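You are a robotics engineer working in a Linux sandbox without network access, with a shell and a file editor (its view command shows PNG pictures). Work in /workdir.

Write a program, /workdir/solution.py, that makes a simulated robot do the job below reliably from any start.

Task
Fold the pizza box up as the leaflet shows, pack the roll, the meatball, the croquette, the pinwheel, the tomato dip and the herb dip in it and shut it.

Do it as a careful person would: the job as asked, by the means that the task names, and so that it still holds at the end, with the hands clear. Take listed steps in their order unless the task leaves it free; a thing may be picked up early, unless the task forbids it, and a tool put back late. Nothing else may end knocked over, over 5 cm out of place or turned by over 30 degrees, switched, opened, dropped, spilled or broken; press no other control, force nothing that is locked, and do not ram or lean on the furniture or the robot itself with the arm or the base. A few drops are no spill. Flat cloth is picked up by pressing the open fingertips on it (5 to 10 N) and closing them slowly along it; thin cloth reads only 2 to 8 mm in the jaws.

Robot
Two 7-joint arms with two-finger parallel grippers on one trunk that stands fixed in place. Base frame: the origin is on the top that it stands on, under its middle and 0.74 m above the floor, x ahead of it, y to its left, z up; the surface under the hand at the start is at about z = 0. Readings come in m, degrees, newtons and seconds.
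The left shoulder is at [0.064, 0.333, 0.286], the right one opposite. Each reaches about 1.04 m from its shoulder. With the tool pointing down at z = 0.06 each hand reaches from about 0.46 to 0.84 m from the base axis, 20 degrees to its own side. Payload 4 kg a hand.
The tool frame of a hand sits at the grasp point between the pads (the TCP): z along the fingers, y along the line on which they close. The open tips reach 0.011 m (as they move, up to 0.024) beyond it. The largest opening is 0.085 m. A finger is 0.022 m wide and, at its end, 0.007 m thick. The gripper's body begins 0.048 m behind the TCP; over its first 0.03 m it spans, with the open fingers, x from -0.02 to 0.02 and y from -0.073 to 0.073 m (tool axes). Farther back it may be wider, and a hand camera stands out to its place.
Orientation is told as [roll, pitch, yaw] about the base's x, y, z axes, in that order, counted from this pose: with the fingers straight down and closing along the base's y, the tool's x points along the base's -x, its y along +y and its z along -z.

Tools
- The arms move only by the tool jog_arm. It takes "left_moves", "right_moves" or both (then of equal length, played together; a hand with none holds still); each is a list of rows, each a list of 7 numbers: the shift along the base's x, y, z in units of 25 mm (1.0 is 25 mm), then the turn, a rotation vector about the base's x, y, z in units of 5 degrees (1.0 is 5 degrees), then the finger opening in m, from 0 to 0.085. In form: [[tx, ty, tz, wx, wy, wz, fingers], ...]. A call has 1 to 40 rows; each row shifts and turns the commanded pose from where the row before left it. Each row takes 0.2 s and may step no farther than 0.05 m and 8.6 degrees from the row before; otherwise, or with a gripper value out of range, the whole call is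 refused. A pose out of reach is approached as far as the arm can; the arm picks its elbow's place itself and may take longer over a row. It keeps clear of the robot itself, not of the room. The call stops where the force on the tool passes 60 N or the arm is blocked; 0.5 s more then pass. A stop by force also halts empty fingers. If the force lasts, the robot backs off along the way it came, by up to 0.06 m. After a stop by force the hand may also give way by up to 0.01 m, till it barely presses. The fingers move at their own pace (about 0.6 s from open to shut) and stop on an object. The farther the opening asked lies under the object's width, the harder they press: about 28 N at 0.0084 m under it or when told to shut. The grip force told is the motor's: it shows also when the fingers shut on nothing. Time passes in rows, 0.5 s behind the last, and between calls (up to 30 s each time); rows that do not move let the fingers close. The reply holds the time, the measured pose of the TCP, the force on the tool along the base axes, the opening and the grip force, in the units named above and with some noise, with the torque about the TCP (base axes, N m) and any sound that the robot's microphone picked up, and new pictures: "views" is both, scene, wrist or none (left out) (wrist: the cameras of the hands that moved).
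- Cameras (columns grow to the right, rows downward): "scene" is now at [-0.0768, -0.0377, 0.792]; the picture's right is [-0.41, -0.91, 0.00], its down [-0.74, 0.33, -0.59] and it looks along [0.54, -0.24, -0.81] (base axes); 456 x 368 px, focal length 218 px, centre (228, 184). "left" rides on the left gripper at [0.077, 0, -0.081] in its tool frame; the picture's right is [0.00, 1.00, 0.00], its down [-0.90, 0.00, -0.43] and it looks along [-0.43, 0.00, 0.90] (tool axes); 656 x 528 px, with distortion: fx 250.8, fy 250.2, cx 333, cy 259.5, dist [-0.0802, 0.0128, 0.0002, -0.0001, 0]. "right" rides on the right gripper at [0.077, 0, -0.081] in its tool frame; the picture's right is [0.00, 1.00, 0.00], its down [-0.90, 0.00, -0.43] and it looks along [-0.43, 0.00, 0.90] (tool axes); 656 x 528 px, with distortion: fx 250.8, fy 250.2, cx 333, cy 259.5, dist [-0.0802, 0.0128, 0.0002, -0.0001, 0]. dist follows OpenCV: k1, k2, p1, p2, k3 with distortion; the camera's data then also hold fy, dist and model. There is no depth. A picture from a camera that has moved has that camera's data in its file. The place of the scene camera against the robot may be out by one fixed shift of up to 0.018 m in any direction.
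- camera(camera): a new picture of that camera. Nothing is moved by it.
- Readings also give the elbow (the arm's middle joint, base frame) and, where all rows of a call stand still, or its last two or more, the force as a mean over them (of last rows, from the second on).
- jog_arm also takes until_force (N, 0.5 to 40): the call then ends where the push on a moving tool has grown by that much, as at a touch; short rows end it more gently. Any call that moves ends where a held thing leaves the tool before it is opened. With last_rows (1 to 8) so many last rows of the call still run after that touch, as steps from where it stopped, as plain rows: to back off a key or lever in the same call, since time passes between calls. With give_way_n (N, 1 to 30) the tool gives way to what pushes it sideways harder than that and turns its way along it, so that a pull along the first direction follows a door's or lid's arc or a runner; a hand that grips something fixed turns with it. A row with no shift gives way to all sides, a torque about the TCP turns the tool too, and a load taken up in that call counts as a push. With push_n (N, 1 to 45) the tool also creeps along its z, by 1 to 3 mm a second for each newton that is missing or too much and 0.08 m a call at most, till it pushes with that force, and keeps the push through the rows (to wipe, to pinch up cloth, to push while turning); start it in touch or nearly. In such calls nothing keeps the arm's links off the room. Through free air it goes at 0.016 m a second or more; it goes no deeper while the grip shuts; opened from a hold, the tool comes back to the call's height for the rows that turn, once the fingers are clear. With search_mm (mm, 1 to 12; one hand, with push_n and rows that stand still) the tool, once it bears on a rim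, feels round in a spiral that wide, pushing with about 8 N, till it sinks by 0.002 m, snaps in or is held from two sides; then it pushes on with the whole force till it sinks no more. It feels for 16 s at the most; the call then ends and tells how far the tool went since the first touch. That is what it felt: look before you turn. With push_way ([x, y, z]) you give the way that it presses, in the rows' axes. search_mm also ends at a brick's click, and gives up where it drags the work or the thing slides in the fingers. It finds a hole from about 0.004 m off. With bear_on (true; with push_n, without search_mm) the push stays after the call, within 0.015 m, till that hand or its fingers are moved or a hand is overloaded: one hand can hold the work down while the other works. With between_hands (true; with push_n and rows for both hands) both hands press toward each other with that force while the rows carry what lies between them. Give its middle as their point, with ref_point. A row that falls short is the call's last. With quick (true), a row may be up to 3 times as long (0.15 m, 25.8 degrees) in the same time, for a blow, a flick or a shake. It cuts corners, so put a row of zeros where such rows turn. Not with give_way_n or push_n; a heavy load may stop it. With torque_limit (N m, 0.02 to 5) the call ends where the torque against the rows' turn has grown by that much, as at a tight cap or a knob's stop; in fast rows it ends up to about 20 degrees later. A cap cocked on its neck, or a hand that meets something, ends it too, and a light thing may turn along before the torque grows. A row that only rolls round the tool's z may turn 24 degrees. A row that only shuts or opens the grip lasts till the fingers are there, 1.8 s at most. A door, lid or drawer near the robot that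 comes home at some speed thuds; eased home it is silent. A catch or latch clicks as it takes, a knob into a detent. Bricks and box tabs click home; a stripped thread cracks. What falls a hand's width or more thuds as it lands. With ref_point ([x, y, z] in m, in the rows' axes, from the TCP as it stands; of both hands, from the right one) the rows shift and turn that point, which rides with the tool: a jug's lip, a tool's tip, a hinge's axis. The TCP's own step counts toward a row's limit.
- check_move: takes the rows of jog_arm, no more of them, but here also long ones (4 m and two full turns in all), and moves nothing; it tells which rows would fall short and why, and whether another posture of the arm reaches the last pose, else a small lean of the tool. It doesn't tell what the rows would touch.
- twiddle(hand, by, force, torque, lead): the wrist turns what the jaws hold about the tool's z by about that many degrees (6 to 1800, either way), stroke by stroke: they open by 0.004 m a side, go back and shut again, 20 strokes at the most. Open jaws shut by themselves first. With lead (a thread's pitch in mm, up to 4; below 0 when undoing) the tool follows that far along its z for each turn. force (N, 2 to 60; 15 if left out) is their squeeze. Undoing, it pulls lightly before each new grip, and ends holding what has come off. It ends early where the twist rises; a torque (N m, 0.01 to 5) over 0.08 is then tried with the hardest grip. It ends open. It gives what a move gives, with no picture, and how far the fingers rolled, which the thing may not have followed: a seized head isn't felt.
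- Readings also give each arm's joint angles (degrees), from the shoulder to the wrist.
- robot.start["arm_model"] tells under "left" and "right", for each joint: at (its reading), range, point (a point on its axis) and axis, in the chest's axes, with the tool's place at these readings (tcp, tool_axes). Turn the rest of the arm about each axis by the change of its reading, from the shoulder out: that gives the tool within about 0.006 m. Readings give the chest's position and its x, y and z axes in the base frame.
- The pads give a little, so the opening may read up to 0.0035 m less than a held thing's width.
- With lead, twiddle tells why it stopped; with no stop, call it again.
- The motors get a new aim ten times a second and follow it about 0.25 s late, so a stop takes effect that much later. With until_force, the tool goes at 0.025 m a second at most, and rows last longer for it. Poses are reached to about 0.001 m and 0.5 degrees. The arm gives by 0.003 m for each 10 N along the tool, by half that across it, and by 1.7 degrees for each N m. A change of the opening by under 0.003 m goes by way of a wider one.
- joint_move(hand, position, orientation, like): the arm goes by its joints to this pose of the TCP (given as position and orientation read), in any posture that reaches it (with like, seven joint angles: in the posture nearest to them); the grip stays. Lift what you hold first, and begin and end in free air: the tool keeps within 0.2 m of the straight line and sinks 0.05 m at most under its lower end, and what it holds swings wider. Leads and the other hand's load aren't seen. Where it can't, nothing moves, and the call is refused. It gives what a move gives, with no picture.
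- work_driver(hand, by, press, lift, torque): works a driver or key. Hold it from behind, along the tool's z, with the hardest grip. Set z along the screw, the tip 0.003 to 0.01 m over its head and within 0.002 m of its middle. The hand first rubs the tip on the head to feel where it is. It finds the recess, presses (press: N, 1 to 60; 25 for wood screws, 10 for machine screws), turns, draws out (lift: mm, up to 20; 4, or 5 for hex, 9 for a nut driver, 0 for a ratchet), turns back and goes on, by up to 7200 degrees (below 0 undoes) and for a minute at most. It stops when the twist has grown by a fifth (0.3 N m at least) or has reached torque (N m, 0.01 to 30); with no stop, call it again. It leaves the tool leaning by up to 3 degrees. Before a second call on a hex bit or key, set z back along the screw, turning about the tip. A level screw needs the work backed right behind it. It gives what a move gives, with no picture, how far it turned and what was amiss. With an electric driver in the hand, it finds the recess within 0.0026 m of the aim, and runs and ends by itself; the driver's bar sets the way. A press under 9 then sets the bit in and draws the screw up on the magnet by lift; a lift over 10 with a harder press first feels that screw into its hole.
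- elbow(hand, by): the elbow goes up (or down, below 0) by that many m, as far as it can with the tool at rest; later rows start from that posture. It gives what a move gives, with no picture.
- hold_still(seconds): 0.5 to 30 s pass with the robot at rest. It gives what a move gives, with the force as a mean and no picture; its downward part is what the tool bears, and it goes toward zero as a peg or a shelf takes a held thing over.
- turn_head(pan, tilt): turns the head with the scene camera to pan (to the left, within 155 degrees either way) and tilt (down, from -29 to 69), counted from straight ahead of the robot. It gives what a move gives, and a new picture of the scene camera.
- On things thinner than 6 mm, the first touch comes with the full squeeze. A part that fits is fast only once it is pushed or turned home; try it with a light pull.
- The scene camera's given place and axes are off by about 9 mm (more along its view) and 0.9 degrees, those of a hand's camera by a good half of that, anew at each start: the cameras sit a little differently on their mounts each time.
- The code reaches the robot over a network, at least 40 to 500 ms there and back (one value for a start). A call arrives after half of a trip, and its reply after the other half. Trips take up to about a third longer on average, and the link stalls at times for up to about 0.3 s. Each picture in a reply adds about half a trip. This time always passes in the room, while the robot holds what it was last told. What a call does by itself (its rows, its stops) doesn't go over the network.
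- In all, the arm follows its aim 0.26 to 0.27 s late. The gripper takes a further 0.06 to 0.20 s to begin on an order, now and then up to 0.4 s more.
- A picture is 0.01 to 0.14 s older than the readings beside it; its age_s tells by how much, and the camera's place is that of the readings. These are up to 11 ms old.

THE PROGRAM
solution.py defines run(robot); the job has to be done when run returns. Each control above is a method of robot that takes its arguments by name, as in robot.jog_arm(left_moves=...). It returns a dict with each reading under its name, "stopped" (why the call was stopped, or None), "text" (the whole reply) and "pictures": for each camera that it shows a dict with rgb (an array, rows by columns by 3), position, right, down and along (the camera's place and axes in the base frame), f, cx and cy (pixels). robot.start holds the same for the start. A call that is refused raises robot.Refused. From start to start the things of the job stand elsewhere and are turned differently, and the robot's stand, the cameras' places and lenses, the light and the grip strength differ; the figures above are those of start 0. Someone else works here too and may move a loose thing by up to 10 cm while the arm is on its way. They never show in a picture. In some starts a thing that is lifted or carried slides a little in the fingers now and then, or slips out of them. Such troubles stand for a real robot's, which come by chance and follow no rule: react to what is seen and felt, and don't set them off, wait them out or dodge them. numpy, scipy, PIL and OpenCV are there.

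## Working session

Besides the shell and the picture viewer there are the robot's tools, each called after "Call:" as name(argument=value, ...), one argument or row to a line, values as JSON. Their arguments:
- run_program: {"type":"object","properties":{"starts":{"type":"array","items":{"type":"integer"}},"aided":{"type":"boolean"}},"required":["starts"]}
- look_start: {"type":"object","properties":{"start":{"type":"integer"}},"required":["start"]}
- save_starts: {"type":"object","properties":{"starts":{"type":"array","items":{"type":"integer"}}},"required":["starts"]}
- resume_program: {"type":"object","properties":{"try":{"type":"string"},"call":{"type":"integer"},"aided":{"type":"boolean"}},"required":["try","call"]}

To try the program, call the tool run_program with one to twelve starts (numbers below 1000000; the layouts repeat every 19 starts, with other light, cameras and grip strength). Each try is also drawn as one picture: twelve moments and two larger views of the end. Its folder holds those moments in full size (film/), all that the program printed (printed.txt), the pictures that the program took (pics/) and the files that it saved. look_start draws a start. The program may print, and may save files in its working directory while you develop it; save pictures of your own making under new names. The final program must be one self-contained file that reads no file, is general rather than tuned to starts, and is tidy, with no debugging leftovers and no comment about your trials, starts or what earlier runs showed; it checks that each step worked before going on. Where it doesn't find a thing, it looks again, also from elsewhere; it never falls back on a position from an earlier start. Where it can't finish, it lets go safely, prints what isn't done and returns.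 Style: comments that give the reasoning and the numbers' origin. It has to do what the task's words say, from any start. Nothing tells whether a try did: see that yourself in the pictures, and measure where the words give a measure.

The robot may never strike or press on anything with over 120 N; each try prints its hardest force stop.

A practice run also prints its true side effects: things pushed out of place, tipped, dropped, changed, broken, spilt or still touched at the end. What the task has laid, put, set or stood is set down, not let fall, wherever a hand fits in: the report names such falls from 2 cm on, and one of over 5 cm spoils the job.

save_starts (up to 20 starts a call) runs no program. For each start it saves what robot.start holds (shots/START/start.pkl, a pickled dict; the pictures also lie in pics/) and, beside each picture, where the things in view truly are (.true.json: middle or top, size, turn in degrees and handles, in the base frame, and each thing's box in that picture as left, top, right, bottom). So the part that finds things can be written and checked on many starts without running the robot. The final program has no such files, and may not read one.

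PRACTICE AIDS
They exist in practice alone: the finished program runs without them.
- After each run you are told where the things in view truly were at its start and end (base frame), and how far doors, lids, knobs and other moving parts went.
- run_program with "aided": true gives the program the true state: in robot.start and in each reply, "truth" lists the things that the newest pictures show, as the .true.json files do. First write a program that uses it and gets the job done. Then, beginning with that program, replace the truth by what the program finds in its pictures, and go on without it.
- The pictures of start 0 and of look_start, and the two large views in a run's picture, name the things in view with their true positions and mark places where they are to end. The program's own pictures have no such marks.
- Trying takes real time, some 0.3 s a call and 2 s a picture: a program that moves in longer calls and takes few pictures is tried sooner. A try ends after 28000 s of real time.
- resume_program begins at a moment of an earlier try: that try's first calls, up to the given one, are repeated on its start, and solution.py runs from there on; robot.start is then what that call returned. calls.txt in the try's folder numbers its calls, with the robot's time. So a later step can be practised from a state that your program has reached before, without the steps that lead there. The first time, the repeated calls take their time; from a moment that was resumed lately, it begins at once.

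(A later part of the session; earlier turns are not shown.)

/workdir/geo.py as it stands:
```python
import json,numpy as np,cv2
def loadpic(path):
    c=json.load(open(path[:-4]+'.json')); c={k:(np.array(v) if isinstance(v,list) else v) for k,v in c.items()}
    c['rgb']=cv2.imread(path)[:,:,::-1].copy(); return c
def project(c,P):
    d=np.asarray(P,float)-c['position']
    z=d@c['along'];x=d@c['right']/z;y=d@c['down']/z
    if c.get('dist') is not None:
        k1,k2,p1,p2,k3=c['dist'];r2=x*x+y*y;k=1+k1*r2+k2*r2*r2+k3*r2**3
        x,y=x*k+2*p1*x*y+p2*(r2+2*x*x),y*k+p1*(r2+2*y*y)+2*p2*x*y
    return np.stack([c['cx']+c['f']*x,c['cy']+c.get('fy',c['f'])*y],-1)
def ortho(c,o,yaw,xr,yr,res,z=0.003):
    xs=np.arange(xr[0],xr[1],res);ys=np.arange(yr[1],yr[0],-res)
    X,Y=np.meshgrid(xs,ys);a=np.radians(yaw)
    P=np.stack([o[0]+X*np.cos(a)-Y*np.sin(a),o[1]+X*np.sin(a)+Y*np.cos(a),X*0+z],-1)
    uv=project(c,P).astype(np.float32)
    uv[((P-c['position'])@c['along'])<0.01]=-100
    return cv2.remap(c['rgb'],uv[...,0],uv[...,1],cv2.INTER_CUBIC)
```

```bash
cd /workdir && cat dev/harness.py; for f in dev/e7.py dev/e8.py dev/e6.py; do echo "#### $f"; sed -n '/^def main/,$p' $f; done; for r in 029 030 042 048; do echo "#### $r"; sed -n '/^def main/,$p' runs/${r}_*/solution.py | cut -c1-260; done
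```

```text
# ---- development harness
import pickle, sys, time
np.set_printoptions(precision=1,suppress=True,linewidth=200)
_log=open('log.txt','w')
def note(*a): print(*[round(float(x),1) if isinstance(x,(float,np.floating)) else x for x in a],file=_log,flush=True)
class Spy:
    def __init__(s,robot): s.r=robot; s.start=robot.start; s.Refused=robot.Refused; s.n=0; s.job=None; s.pics=[]
    def __getattr__(s,name):
        def call(**kw):
            s.n+=1
            try: r=getattr(s.r,name)(**kw)
            except s.Refused as e:
                note(f'#{s.n} REFUSED',name,e); raise
            if name in('jog_arm','joint_move'):
                j=s.job; j.arms.reply=r; f=sys._getframe(1)
                while f.f_locals.get('self') is j.arms: f=f.f_back
                B=j.box or Frame((0,0),0); t=f'#{s.n} {r["clock"]:.0f}s {f.f_code.co_name} '
                quiet=True
                for h in HANDS:
                    if h+'_moves' in kw or kw.get('hand')==h:
                        m=j.arms.measured(h); F=B.R.T@j.arms.force(h)
                        t+=f'{h[0]}{B.local(m.tip)} '+(f'e{B.R.T@(m.tip-j.arms.told[h].tip)} w{m.w:.1f} F{F} ' if name=='jog_arm' else f'JM{np.round(j.arms.joints(h)).astype(int)}')
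                        quiet&=norm(F)<2 or (f.f_code.co_name=='press' and norm(F)<37)
                ex=[l[:120] for l in r['text'].split('\n') if not l.startswith(('left_','right_','clock','chest','head','stops so')) and 'joints allow' not in l]
                note(('.' if quiet and not ex else '')+t,*ex)
            for c,p in (r.get('pictures') or {}).items():
                cv2.imwrite(f'v{s.n:03d}_{c}.png',p['rgb'][:,:,::-1])
                pickle.dump(dict(cam={k:v for k,v in p.items() if k!='rgb'},truth=r.get('truth'),reply={k:v for k,v in s.job.arms.reply.items() if k not in('pictures','truth')}),open(f'v{s.n:03d}_{c}.pkl','wb'))
            return r
        return call
_last={}
def true_frame(seen):
    b=seen.get('pizza box')
    if not b: return None
    P=[(vec(0,-1.75),b['centre'])]+[(vec(*v),seen['pizza box '+n][k]) for n,k,v in (('inside','top',(0,0)),('left side','pivot',(-96.5,-1.75)),('right side','pivot',(96.5,-1.75)),('front wall','pivot',(0,-78.2)),('back wall','pivot',(0,74.7))) if 'pizza box '+n in seen]
    a=np.array([p[0] for p in P]);c=np.array([p[1][:2] for p in P])*1000
    ys=b['yaw']+np.linspace(-.5,.5,21); e=[np.var(c-a@turn(Z,y)[:2,:2].T,0).sum()+.1*(y-b['yaw'])**2 for y in ys]; y=ys[np.argmin(e)]
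    return Frame((c-a@turn(Z,y)[:2,:2].T).mean(0),y)
def true_look(job,*cams):
    seen={}
    for c in cams: seen.update({t['name']:t for t in job.robot.camera(camera=c).get('truth') or []})
    for c in ('scene','left','right'):
        if 'pizza box' not in seen and c not in cams: seen.update({t['name']:t for t in job.robot.camera(camera=c).get('truth') or []})
    t=' '.join(f"{''.join(x[0] for x in n.split()[2:]).upper()}={v['now']:.0f}" for n,v in sorted(seen.items()) if 'now' in v and n.startswith('pizza') and abs(v['now']-_last.get(n,0))>1.5 and not _last.update({n:v['now']}))
    F=true_frame(seen) or job.box; b=seen.get('pizza box',{'tilt':'?'})
    note(f'#{job.robot.n} LOOK',t,F.origin[:2],F.yaw,f"tilt{b['tilt']}" if b['tilt'] else '')
    return F,seen
def _relocate(self,hand): self.box=true_look(self,hand)[0]
if not hasattr(Job,'relocate'): Job.relocate=_relocate
_hist={}
def _plain(x):
    if isinstance(x,Pose): return ('__P',tuple(x))
    if isinstance(x,dict): return {k:_plain(v) for k,v in x.items()}
    if isinstance(x,list): return [_plain(v) for v in x]
    if type(x).__name__ in globals() and hasattr(x,'__dict__'): return ('__O',type(x).__name__,{k:_plain(v) for k,v in x.__dict__.items() if k not in('robot','reply','arms')})
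    return x
def _unplain(x,job):
    if isinstance(x,tuple) and len(x) and isinstance(x[0],str):
        if x[0]=='__P': return Pose(*x[1])
        if x[0]=='__O':
            o=object.__new__(globals()[x[1]]); o.__dict__.update(_unplain(x[2],job)); o.robot=job.robot; o.arms=job.arms; return o
    if isinstance(x,dict): return {k:_unplain(v,job) for k,v in x.items()}
    if isinstance(x,list): return [_unplain(v,job) for v in x]
    return x
def mark(job,name):
    note(f'==== {name} at call {job.robot.n}')
    _hist[job.robot.n]=pickle.dumps((job.robot.n,_plain(job)[2],_plain(job.arms)[2])); pickle.dump(_hist,open('hist.pkl','wb'))
def begin(robot):
    spy=Spy(robot); job=spy.job=Job(spy)
    if RESUME:
        import zlib
        spy.n,a,b=pickle.loads(zlib.decompress(RESUME)); job.__dict__.update(_unplain(a,job)); job.arms.__dict__.update(_unplain(b,job))
    return job
def run(robot):
    import traceback
    j=begin(robot)
    try: main(j,j.arms,*HANDS)
    except Exception as e: note('EXC',repr(e),[f'{f.name}:{f.lineno}' for f in traceback.extract_tb(e.__traceback__)][1:])
#### dev/e7.py
def main(j,a,L,R):
    h,o,c=R,L,90; fr=crease(j.box,'back wall')
    a.move(h,hook(fr,c,180,140,85),hook(fr,c,178,90,85))
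    j.legs(h,[[jaw(fr,c,t,s,85) for t,s in ((30,6),(45,8),(60,12),(75,20),(92,30),(105,38),(120,45))]]); true_look(j,'scene'); mark(j,'up')
    def F(rho,beta,w,bite=0): return jaw(fr,c,rho+55,(w-32*sind(rho+beta)-2)/sind(rho)+bite,w)
    j.legs(h,[[F(65,50,85,4),F(60,70,76,4)],[F(50,95,56,2)],[jaw(fr,c,88,38,34)],[jaw(fr,c,70,28,18)],[jaw(fr,c,57,26,5)]*2])
    a.grip(h,75); true_look(j,'scene'); a.move(h,shifted(a.told[h],-60*a.told[h].R[:,2])); j.floor=200; j.rise(h); true_look(j,h,'scene'); mark(j,'flap')
#### dev/e8.py
def main(j,a,L,R):
    hold=j.box.pose((30,-75+11*cosd(14),43+11*sind(14)),down(270,14,270))
    def A(c): return [corner(j,-1,c,*p) for p in ((38,150,26,10),(45,143,26,16),(60,143,26,18),(75,143,26,20),(90,120,26),(105,114,26),(120,108,26),(130,105,26))]+[corner(j,-1,c,t,105,o) for t,o in ((130,5),(130,-9),(138,-9),(146,-9),(154,-9),(163,-9),(163,6))]
    def B(c): return [clamp(j,1,c,t,o,105,24,7) for t,o in ((130,30),(130,5),(130,-6),(138,-6),(146,-6),(154,-6),(163,-6),(163,10))]
    c=max((90,270),key=lambda c:a.ease(R,A(c)).min()); PA=A(c); PB=B(0)
    note(c,a.ease(R,PA[:8],arm_balls(L,[hold])),a.ease(L,[hold]+PB,arm_balls(R,PA[7:8])))
    j.make_way(R,[hold]); j.approach(L,hold); a.move(L,shifted(hold,4*Z)); j.press(L,hold,16); j.holder=L
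    j.approach(R,PA[0]); a.move(R,PA[0]); j.legs(R,[PA[:5],PA[5:8]])
    a.move(L,shifted(hold,15*Z)); j.relocate('scene')
    a.move(L,j.box.pose((140,-90,75),down(315,8,330)),PB[0]); true_look(j,'scene',L); mark(j,'both')
    def go(i,k,pace=6): a.trace_both({R:PA[7:][i:k],L:PB[i:k]},pace); true_look(j,'scene',L); mark(j,'leg')
    go(1,3); go(3,4); go(4,5); go(5,6); go(6,7); go(7,8)
    j.floor=130; j.rise(L); j.rise(R); j.relocate('scene'); mark(j,'tucked')
#### dev/e6.py
def main(j,a,L,R):
    h,o=R,L; fr=crease(j.box,'back wall')
    def T(c,t,r=132): return pusher(fr,c,-r*cosd(t)+1.5*sind(t),41.6+r*sind(t)+1.5*cosd(t),0)
    c=max((0,180),key=lambda c:a.ease(h,[T(c,25),T(c,0)]).min())
    j.make_way(o,[T(c,25)]); j.approach(h,T(c,25)); a.move(h,T(c,22))
    for leg in ([14],[10],[5],[0],[-2],[-4],[25]):
        a.trace(h,[T(c,t) for t in leg],pace=6); true_look(j,'scene',o); mark(j,'leg')
        if norm(a.force(h))>25: return
    for _ in range(2): j.robot.hold_still(seconds=30); s=true_look(j,'scene',o)[1]; note([(k[10:],v['now']) for k,v in s.items() if 'now' in v])
#### 029
#### 030
#### 042
def main(j,a,L,R):
    h,o,c=R,L,90; fr=crease(j.box,'back wall')
    def G(t,pull,dr=55,w=0,back=0,d=19): return fr.pose(vec((183+pull)*cosd(t)+d*cosd(dr)+back,0,1.5+(183+pull)*sind(t)+d*sind(dr)),down(c,90-dr),w)
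    a.move(h,G(0,0,55,36,8,45)); a.move(h,G(0,0,55,36,6),G(0,0,55,36,0,20)); note(a.grip(h,0))
    legs=[[G(0,0),G(3,6),G(10,8),G(20,8,60)],[G(30,8,68),G(40,6,76),G(55,4,88),G(72,3,100),G(90,3,114)],[G(75,2,120),G(60,2,126),G(45,2,130),G(32,2,132)],[G(45,2,115),G(47,2,100)]]
    note(a.ease(h,sum(legs,[]),arm_balls(o,[a.told[o]])))
    j.legs(h,legs)
    a.grip(h,60); a.move(h,shifted(a.told[h],-25*a.told[h].R[:,2])); j.relocate('scene'); fr=crease(j.box,'back wall'); mark(j,'broken')
    a.move(h,shifted(jaw(fr,c,44,-10,85),Z*10))
    j.legs(h,[[jaw(fr,c,t,s,85) for t,s in ((42,5),(60,12),(75,20),(92,30),(105,38),(120,45))]]); true_look(j,'scene'); mark(j,'up')
    def F(rho,beta,w,bite=0): return jaw(fr,c,rho+55,(w-32*sind(rho+beta)-2)/sind(rho)+bite,w)
    j.legs(h,[[F(65,50,85,4),F(60,70,76,4)],[F(50,95,56,2)],[jaw(fr,c,88,38,34)],[jaw(fr,c,70,28,18)],[jaw(fr,c,57,26,5)]*2])
    a.grip(h,75); true_look(j,'scene'); a.move(h,shifted(a.told[h],-60*a.told[h].R[:,2])); j.floor=200; j.rise(h); true_look(j,h,'scene'); mark(j,'flap')
#### 048
def main(j,a,L,R):
    T={'tomato dip':(388,119,49,0),'herb dip':(388,210,49,0),'roll':(348,-679,42,4),'meatball':(367,-609,35,4),'croquette':(271,-658,27,4),'pinwheel':(290,-588,43,4)}
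    for (n,(x,y,w,z)),(u,v) in zip(T.items(),((0,30),(0,-26),(-55,-28),(-55,32),(55,32),(55,-28))):
        h=L if 'dip' in n else R
        cs=(90,270) if 'dip' in n else (0,180)
        q=max((j.box.pose((u,v,CARD+5.5),down(c),0) for c in cs),key=lambda p:a.ease(h,[p,at_height(p,190)]).min())
        g=max((with_opening(Pose(vec(x,y,12.5),down(c),w),w+16) for c in (-20,160)),key=lambda p:a.ease(h,[p,at_height(p,190)]).min())
        j.make_way(OTHER[h],[q]); j.approach(h,g); a.move(h,g); note(n,a.grip(h,0)); q=at_height(q,a.told[h].tip[2]-z+CARD+.5); j.rise(h); note(j.robot.hold_still(seconds=1)[h+'_contact_force'])
        j.approach(h,q); a.move(h,q); a.grip(h,w+10); j.rise(h)
    j.relocate('scene'); mark(j,'packed')
    S=[(49,35),(50,5),(52,-9)]+[(t,-9) for t in (60,70,80,90,100,110,120,130,138,146,154,160)]+[(160,25)]
    P=pair(j,[(t,o,100,30) for t,o in S])
    for h in HANDS: j.make_way(OTHER[h],P[h][:1]); j.approach(h,P[h][0])
    def go(i,k,pace=6): a.trace_both({h:P[h][i:k] for h in HANDS},pace); true_look(j,'scene',L); mark(j,'leg')
    go(0,1,15); go(1,3); go(3,6); go(6,9); go(9,12); go(12,13); go(13,15); go(15,16)
    j.floor=130; j.rise(L); j.rise(R); j.relocate('scene'); mark(j,'tucked')
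```

```bash
cd /workdir && for r in 044 045 046 047; do echo "#### $r"; sed -n '/^def main/,$p' runs/${r}_*/solution.py | cut -c1-260; done; cat maps.py; cat runs/049*/log.txt | grep -v '^\.' | cut -c1-220 | tail -30
```

```text
#### 044
def main(j,a,L,R):
    j.floor=190
    a.move(L,j.box.pose((-45,-30,60),down(270,20,270))); j.rise(L)
    P=pair(j,[(55,42),(55,20),(58,0),(62,-7),(58,42)])
    for h in HANDS: j.make_way(OTHER[h],P[h][:1]); j.approach(h,P[h][0])
    def go(i,k,pace=6): a.trace_both({h:P[h][i:k] for h in HANDS},pace); j.box=true_look(j,'scene',L)[0]
    go(0,1,15); go(1,2); go(2,3); go(3,4); go(4,5)
    j.rise(L); j.rise(R); mark(j,'wings')
    T={'tomato dip':(388,119,49,0),'herb dip':(388,210,49,0),'roll':(348,-679,42,4),'meatball':(367,-609,35,4),'croquette':(271,-658,27,4),'pinwheel':(290,-588,43,4)}
    for (n,(x,y,w,z)),(u,v) in zip(T.items(),((0,30),(0,-26),(-55,-28),(-55,32),(55,32),(55,-28))):
        h=L if 'dip' in n else R
        cs=(90,270) if 'dip' in n else (0,180)
        q=max((j.box.pose((u,v,CARD+5.5),down(c),0) for c in cs),key=lambda p:a.ease(h,[p,at_height(p,190)]).min())
        g=max((Pose(vec(x,y,z+5),down(c),w+26) for c in (-20,160)),key=lambda p:a.ease(h,[p,at_height(p,190)]).min())
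        j.make_way(OTHER[h],[q]); j.approach(h,g); a.move(h,g); note(n,a.grip(h,0)); q=at_height(q,a.told[h].tip[2]-z+CARD+.5); j.rise(h); note(j.robot.hold_still(seconds=1)[h+'_contact_force'])
        j.approach(h,q); a.move(h,q); a.grip(h,w+10); j.rise(h)
    j.relocate('scene'); mark(j,'packed')
#### 045
def main(j,a,L,R):
    j.floor=190
    a.move(L,j.box.pose((-45,-30,60),down(270,20,270))); j.rise(L)
    j.carry_box(Frame((280,-65),155)); mark(j,'turned')
    P=pair(j,[(56,42),(58,20),(62,0),(66,-7),(58,42)])
    for h in HANDS: j.make_way(OTHER[h],P[h][:1]); j.approach(h,P[h][0])
    def go(i,k,pace=6): a.trace_both({h:P[h][i:k] for h in HANDS},pace); j.box=true_look(j,'scene',L)[0]
    go(0,1,15); go(1,2); go(2,3); go(3,4); go(4,5)
    j.rise(L); j.rise(R); mark(j,'wings')
    T={'tomato dip':(388,119,49,0),'herb dip':(388,210,49,0),'roll':(348,-679,42,4),'meatball':(367,-609,35,4),'croquette':(271,-658,27,4),'pinwheel':(290,-588,43,4)}
    for (n,(x,y,w,z)),(u,v) in zip(T.items(),((0,30),(0,-26),(-55,-28),(-55,32),(55,32),(55,-28))):
        h=L if 'dip' in n else R
        cs=(90,270) if 'dip' in n else (0,180)
        q=max((j.box.pose((u,v,CARD+5.5),down(c),0) for c in cs),key=lambda p:a.ease(h,[p,at_height(p,190)]).min())
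        g=max((Pose(vec(x,y,z+5),down(c),w+26) for c in (-20,160)),key=lambda p:a.ease(h,[p,at_height(p,190)]).min())
        j.make_way(OTHER[h],[q]); j.approach(h,g); a.move(h,g); note(n,a.grip(h,0)); q=at_height(q,a.told[h].tip[2]-z+CARD+.5); j.rise(h); note(j.robot.hold_still(seconds=1)[h+'_contact_force'])
        j.approach(h,q); a.move(h,q); a.grip(h,w+10); j.rise(h)
    j.relocate('scene'); mark(j,'packed')
#### 046
def main(j,a,L,R):
    j.floor=190
    a.move(L,j.box.pose((-45,-30,60),down(270,20,270)),j.box.pose((-20,-60,190),down(270)))
    j.carry_box(Frame((280,-65),155)); mark(j,'turned')
    P=pair(j,[(56,42),(58,20),(62,0),(66,-7),(58,42)])
    for h in HANDS: j.make_way(OTHER[h],P[h][:1]); j.approach(h,P[h][0])
    def go(i,k,pace=6): a.trace_both({h:P[h][i:k] for h in HANDS},pace); j.box=true_look(j,'scene',L)[0]
    go(0,1,15); go(1,2); go(2,3); go(3,4); go(4,5)
    j.rise(L); j.rise(R); mark(j,'wings')
    T={'tomato dip':(388,119,49,0),'herb dip':(388,210,49,0),'roll':(348,-679,42,4),'meatball':(367,-609,35,4),'croquette':(271,-658,27,4),'pinwheel':(290,-588,43,4)}
    for (n,(x,y,w,z)),(u,v) in zip(T.items(),((0,30),(0,-26),(-55,-28),(-55,32),(55,32),(55,-28))):
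        h=L if 'dip' in n else R
        cs=(90,270) if 'dip' in n else (0,180)
        q=max((j.box.pose((u,v,CARD+5.5),down(c),0) for c in cs),key=lambda p:a.ease(h,[p,at_height(p,190)]).min())
        g=max((Pose(vec(x,y,z+5),down(c),w+26) for c in (-20,160)),key=lambda p:a.ease(h,[p,at_height(p,190)]).min())
        j.make_way(OTHER[h],[q]); j.approach(h,g); a.move(h,g); note(n,a.grip(h,0)); q=at_height(q,a.told[h].tip[2]-z+CARD+.5); j.rise(h); note(j.robot.hold_still(seconds=1)[h+'_contact_force'])
        j.approach(h,q); a.move(h,q); a.grip(h,w+10); j.rise(h)
    j.relocate('scene'); mark(j,'packed')
#### 047
def main(j,a,L,R):
    j.floor=190
    a.move(L,j.box.pose((-45,-30,60),down(270,20,270)),j.box.pose((-20,-60,190),down(270)))
    j.carry_box(Frame((280,-65),155)); mark(j,'turned')
    P=pair(j,[(56,42),(58,20),(62,0),(66,-7),(58,42)])
    for h in HANDS: j.make_way(OTHER[h],P[h][:1]); j.approach(h,P[h][0])
    def go(i,k,pace=6): a.trace_both({h:P[h][i:k] for h in HANDS},pace); j.box=true_look(j,'scene',L)[0]
    go(0,1,15); go(1,2); go(2,3); go(3,4); go(4,5)
    j.rise(L); j.rise(R); mark(j,'wings')
    T={'tomato dip':(388,119,49,0),'herb dip':(388,210,49,0),'roll':(348,-679,42,4),'meatball':(367,-609,35,4),'croquette':(271,-658,27,4),'pinwheel':(290,-588,43,4)}
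    for (n,(x,y,w,z)),(u,v) in zip(T.items(),((0,30),(0,-26),(-55,-28),(-55,32),(55,32),(55,-28))):
        h=L if 'dip' in n else R
        cs=(90,270) if 'dip' in n else (0,180)
        q=max((j.box.pose((u,v,CARD+5.5),down(c),0) for c in cs),key=lambda p:a.ease(h,[p,at_height(p,190)]).min())
        g=max((Pose(vec(x,y,z+5),down(c),w+26) for c in (-20,160)),key=lambda p:a.ease(h,[p,at_height(p,190)]).min())
        j.make_way(OTHER[h],[q]); j.approach(h,g); a.move(h,g); note(n,a.grip(h,0)); q=at_height(q,a.told[h].tip[2]-z+CARD+.5); j.rise(h); note(j.robot.hold_still(seconds=1)[h+'_contact_force'])
        j.approach(h,q); a.move(h,q); a.grip(h,w+10); j.rise(h)
    j.relocate('scene'); mark(j,'packed')
from geo import *
import pickle
out=[]
res=0.0035
for s in range(19):
    st=pickle.load(open(f'shots/{s}/start.pkl','rb'))
    im=ortho(st['pictures']['scene'],[0,0],-90,(-1.1,1.1),(-0.35,0.75),res,0)
    im=cv2.convertScaleAbs(im,alpha=130/np.median(im[im>0]))
    px=lambda x,y:(int((-y+1.1)/res),int((0.75-x)/res))
    for y in (-.33,.33): cv2.circle(im,px(.06,y),int(.245/res),(255,0,0),1);cv2.circle(im,px(.06,y),3,(255,0,0),-1)
    for x in np.arange(-.2,.71,.2):
        for y in np.arange(-1,1.01,.2): cv2.circle(im,px(x,y),1,(0,0,255),-1)
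    cv2.circle(im,px(0,0),3,(0,255,0),-1)
    cv2.putText(im,str(s),(5,25),0,.9,(255,255,0),2)
    out.append(im)
out+= [out[0]*0]*2
cv2.imwrite('pics/maps.png',np.vstack([np.hstack(out[i*3:i*3+3]) for i in range(7)])[:,:,::-1])
90 [22.9 31.3 48.7 42.2 36.6 33.4 31.7 31. ] [31.7 41.2 38.1 36.5 36.  33.  26.9 20.  18. ]
#511 LOOK FW=89 IW=94 LLW=60 L=16 LF=95 RS=89 WT=85 [295.4 -66. ] 153.8 
==== leg at call 511
#513 LOOK LS=90 L=39 [295.6 -66. ] 153.9 
==== leg at call 513
#515 LOOK RLW=48 [295.6 -66. ] 153.9 
#518 LOOK BW=91 LBE=90 RBE=90 [295.7 -66. ] 153.9 
==== both at call 518
#519 1098s go l[102.    4.8  94.7] e[ 5.6 -2.2 -1.9] w0.3 F[12.3 -1.5  2.4] r[-49.9  12.7 117.4] e[-6.6 -0.9  1.3] w86.2 F[-12.    1.6   0.8] 
#521 LOOK LLW=98 L=37 RLW=99 [299.  -60.2] 153.9 
==== leg at call 521
#522 1100s go l[101.6  -4.6  85. ] e[ 5.1 -1.  -1.4] w0.3 F[10.   1.1  1.6] r[-50.1   1.  107.1] e[-6.8 -1.9  1.1] w85.8 F[-11.    0.2   0.7] 
#524 LOOK L=45 [299.2 -58.6] 154.3 
==== leg at call 524
#525 1102s go l[101.9 -12.4  74. ] e[ 5.4  0.2 -0.9] w0.3 F[7.2 1.4 1.2] r[-49.5  -6.6  95.6] e[-6.3 -0.3  1. ] w85.8 F[-10.   -0.5   1.2] 
#527 LOOK L=52 [299.  -58.6] 154.1 
==== leg at call 527
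#528 1105s go l[101.5 -20.9  61.9] e[ 5.  -1.  -0.3] w0.3 F[7.4 0.8 2.2] r[-49.5 -13.8  83.8] e[-6.3 -0.   1.8] w85.8 F[-8.4 -0.3 -0.2] 
#530 LOOK LLW=100 L=60 [299.8 -57. ] 153.9 
==== leg at call 530
#531 1107s go l[102.3 -26.5  46. ] e[ 5.8 -0.6 -0.8] w0.3 F[6.2 1.3 2.3] r[-48.9 -20.6  68.6] e[-5.7 -0.6  1.7] w85.8 F[-7.2 -0.3 -0.4] 
#533 LOOK L=70 [300. -56.] 154.4 
==== leg at call 533
#534 1110s go l[113.6 -26.   46.7] e[ 1.1 -0.1 -0.1] w0.3 F[-0.3 -0.   0.5] r[-58.9 -19.6  66.7] e[-0.7  0.5 -0.2] w85.1 F[0.3 0.6 2. ] 
#536 LOOK LLW=87 RLW=87 [301.6 -57.4] 153.9 
==== leg at call 536
#539 LOOK  [301.6 -57.4] 153.9 
==== tucked at call 539
```

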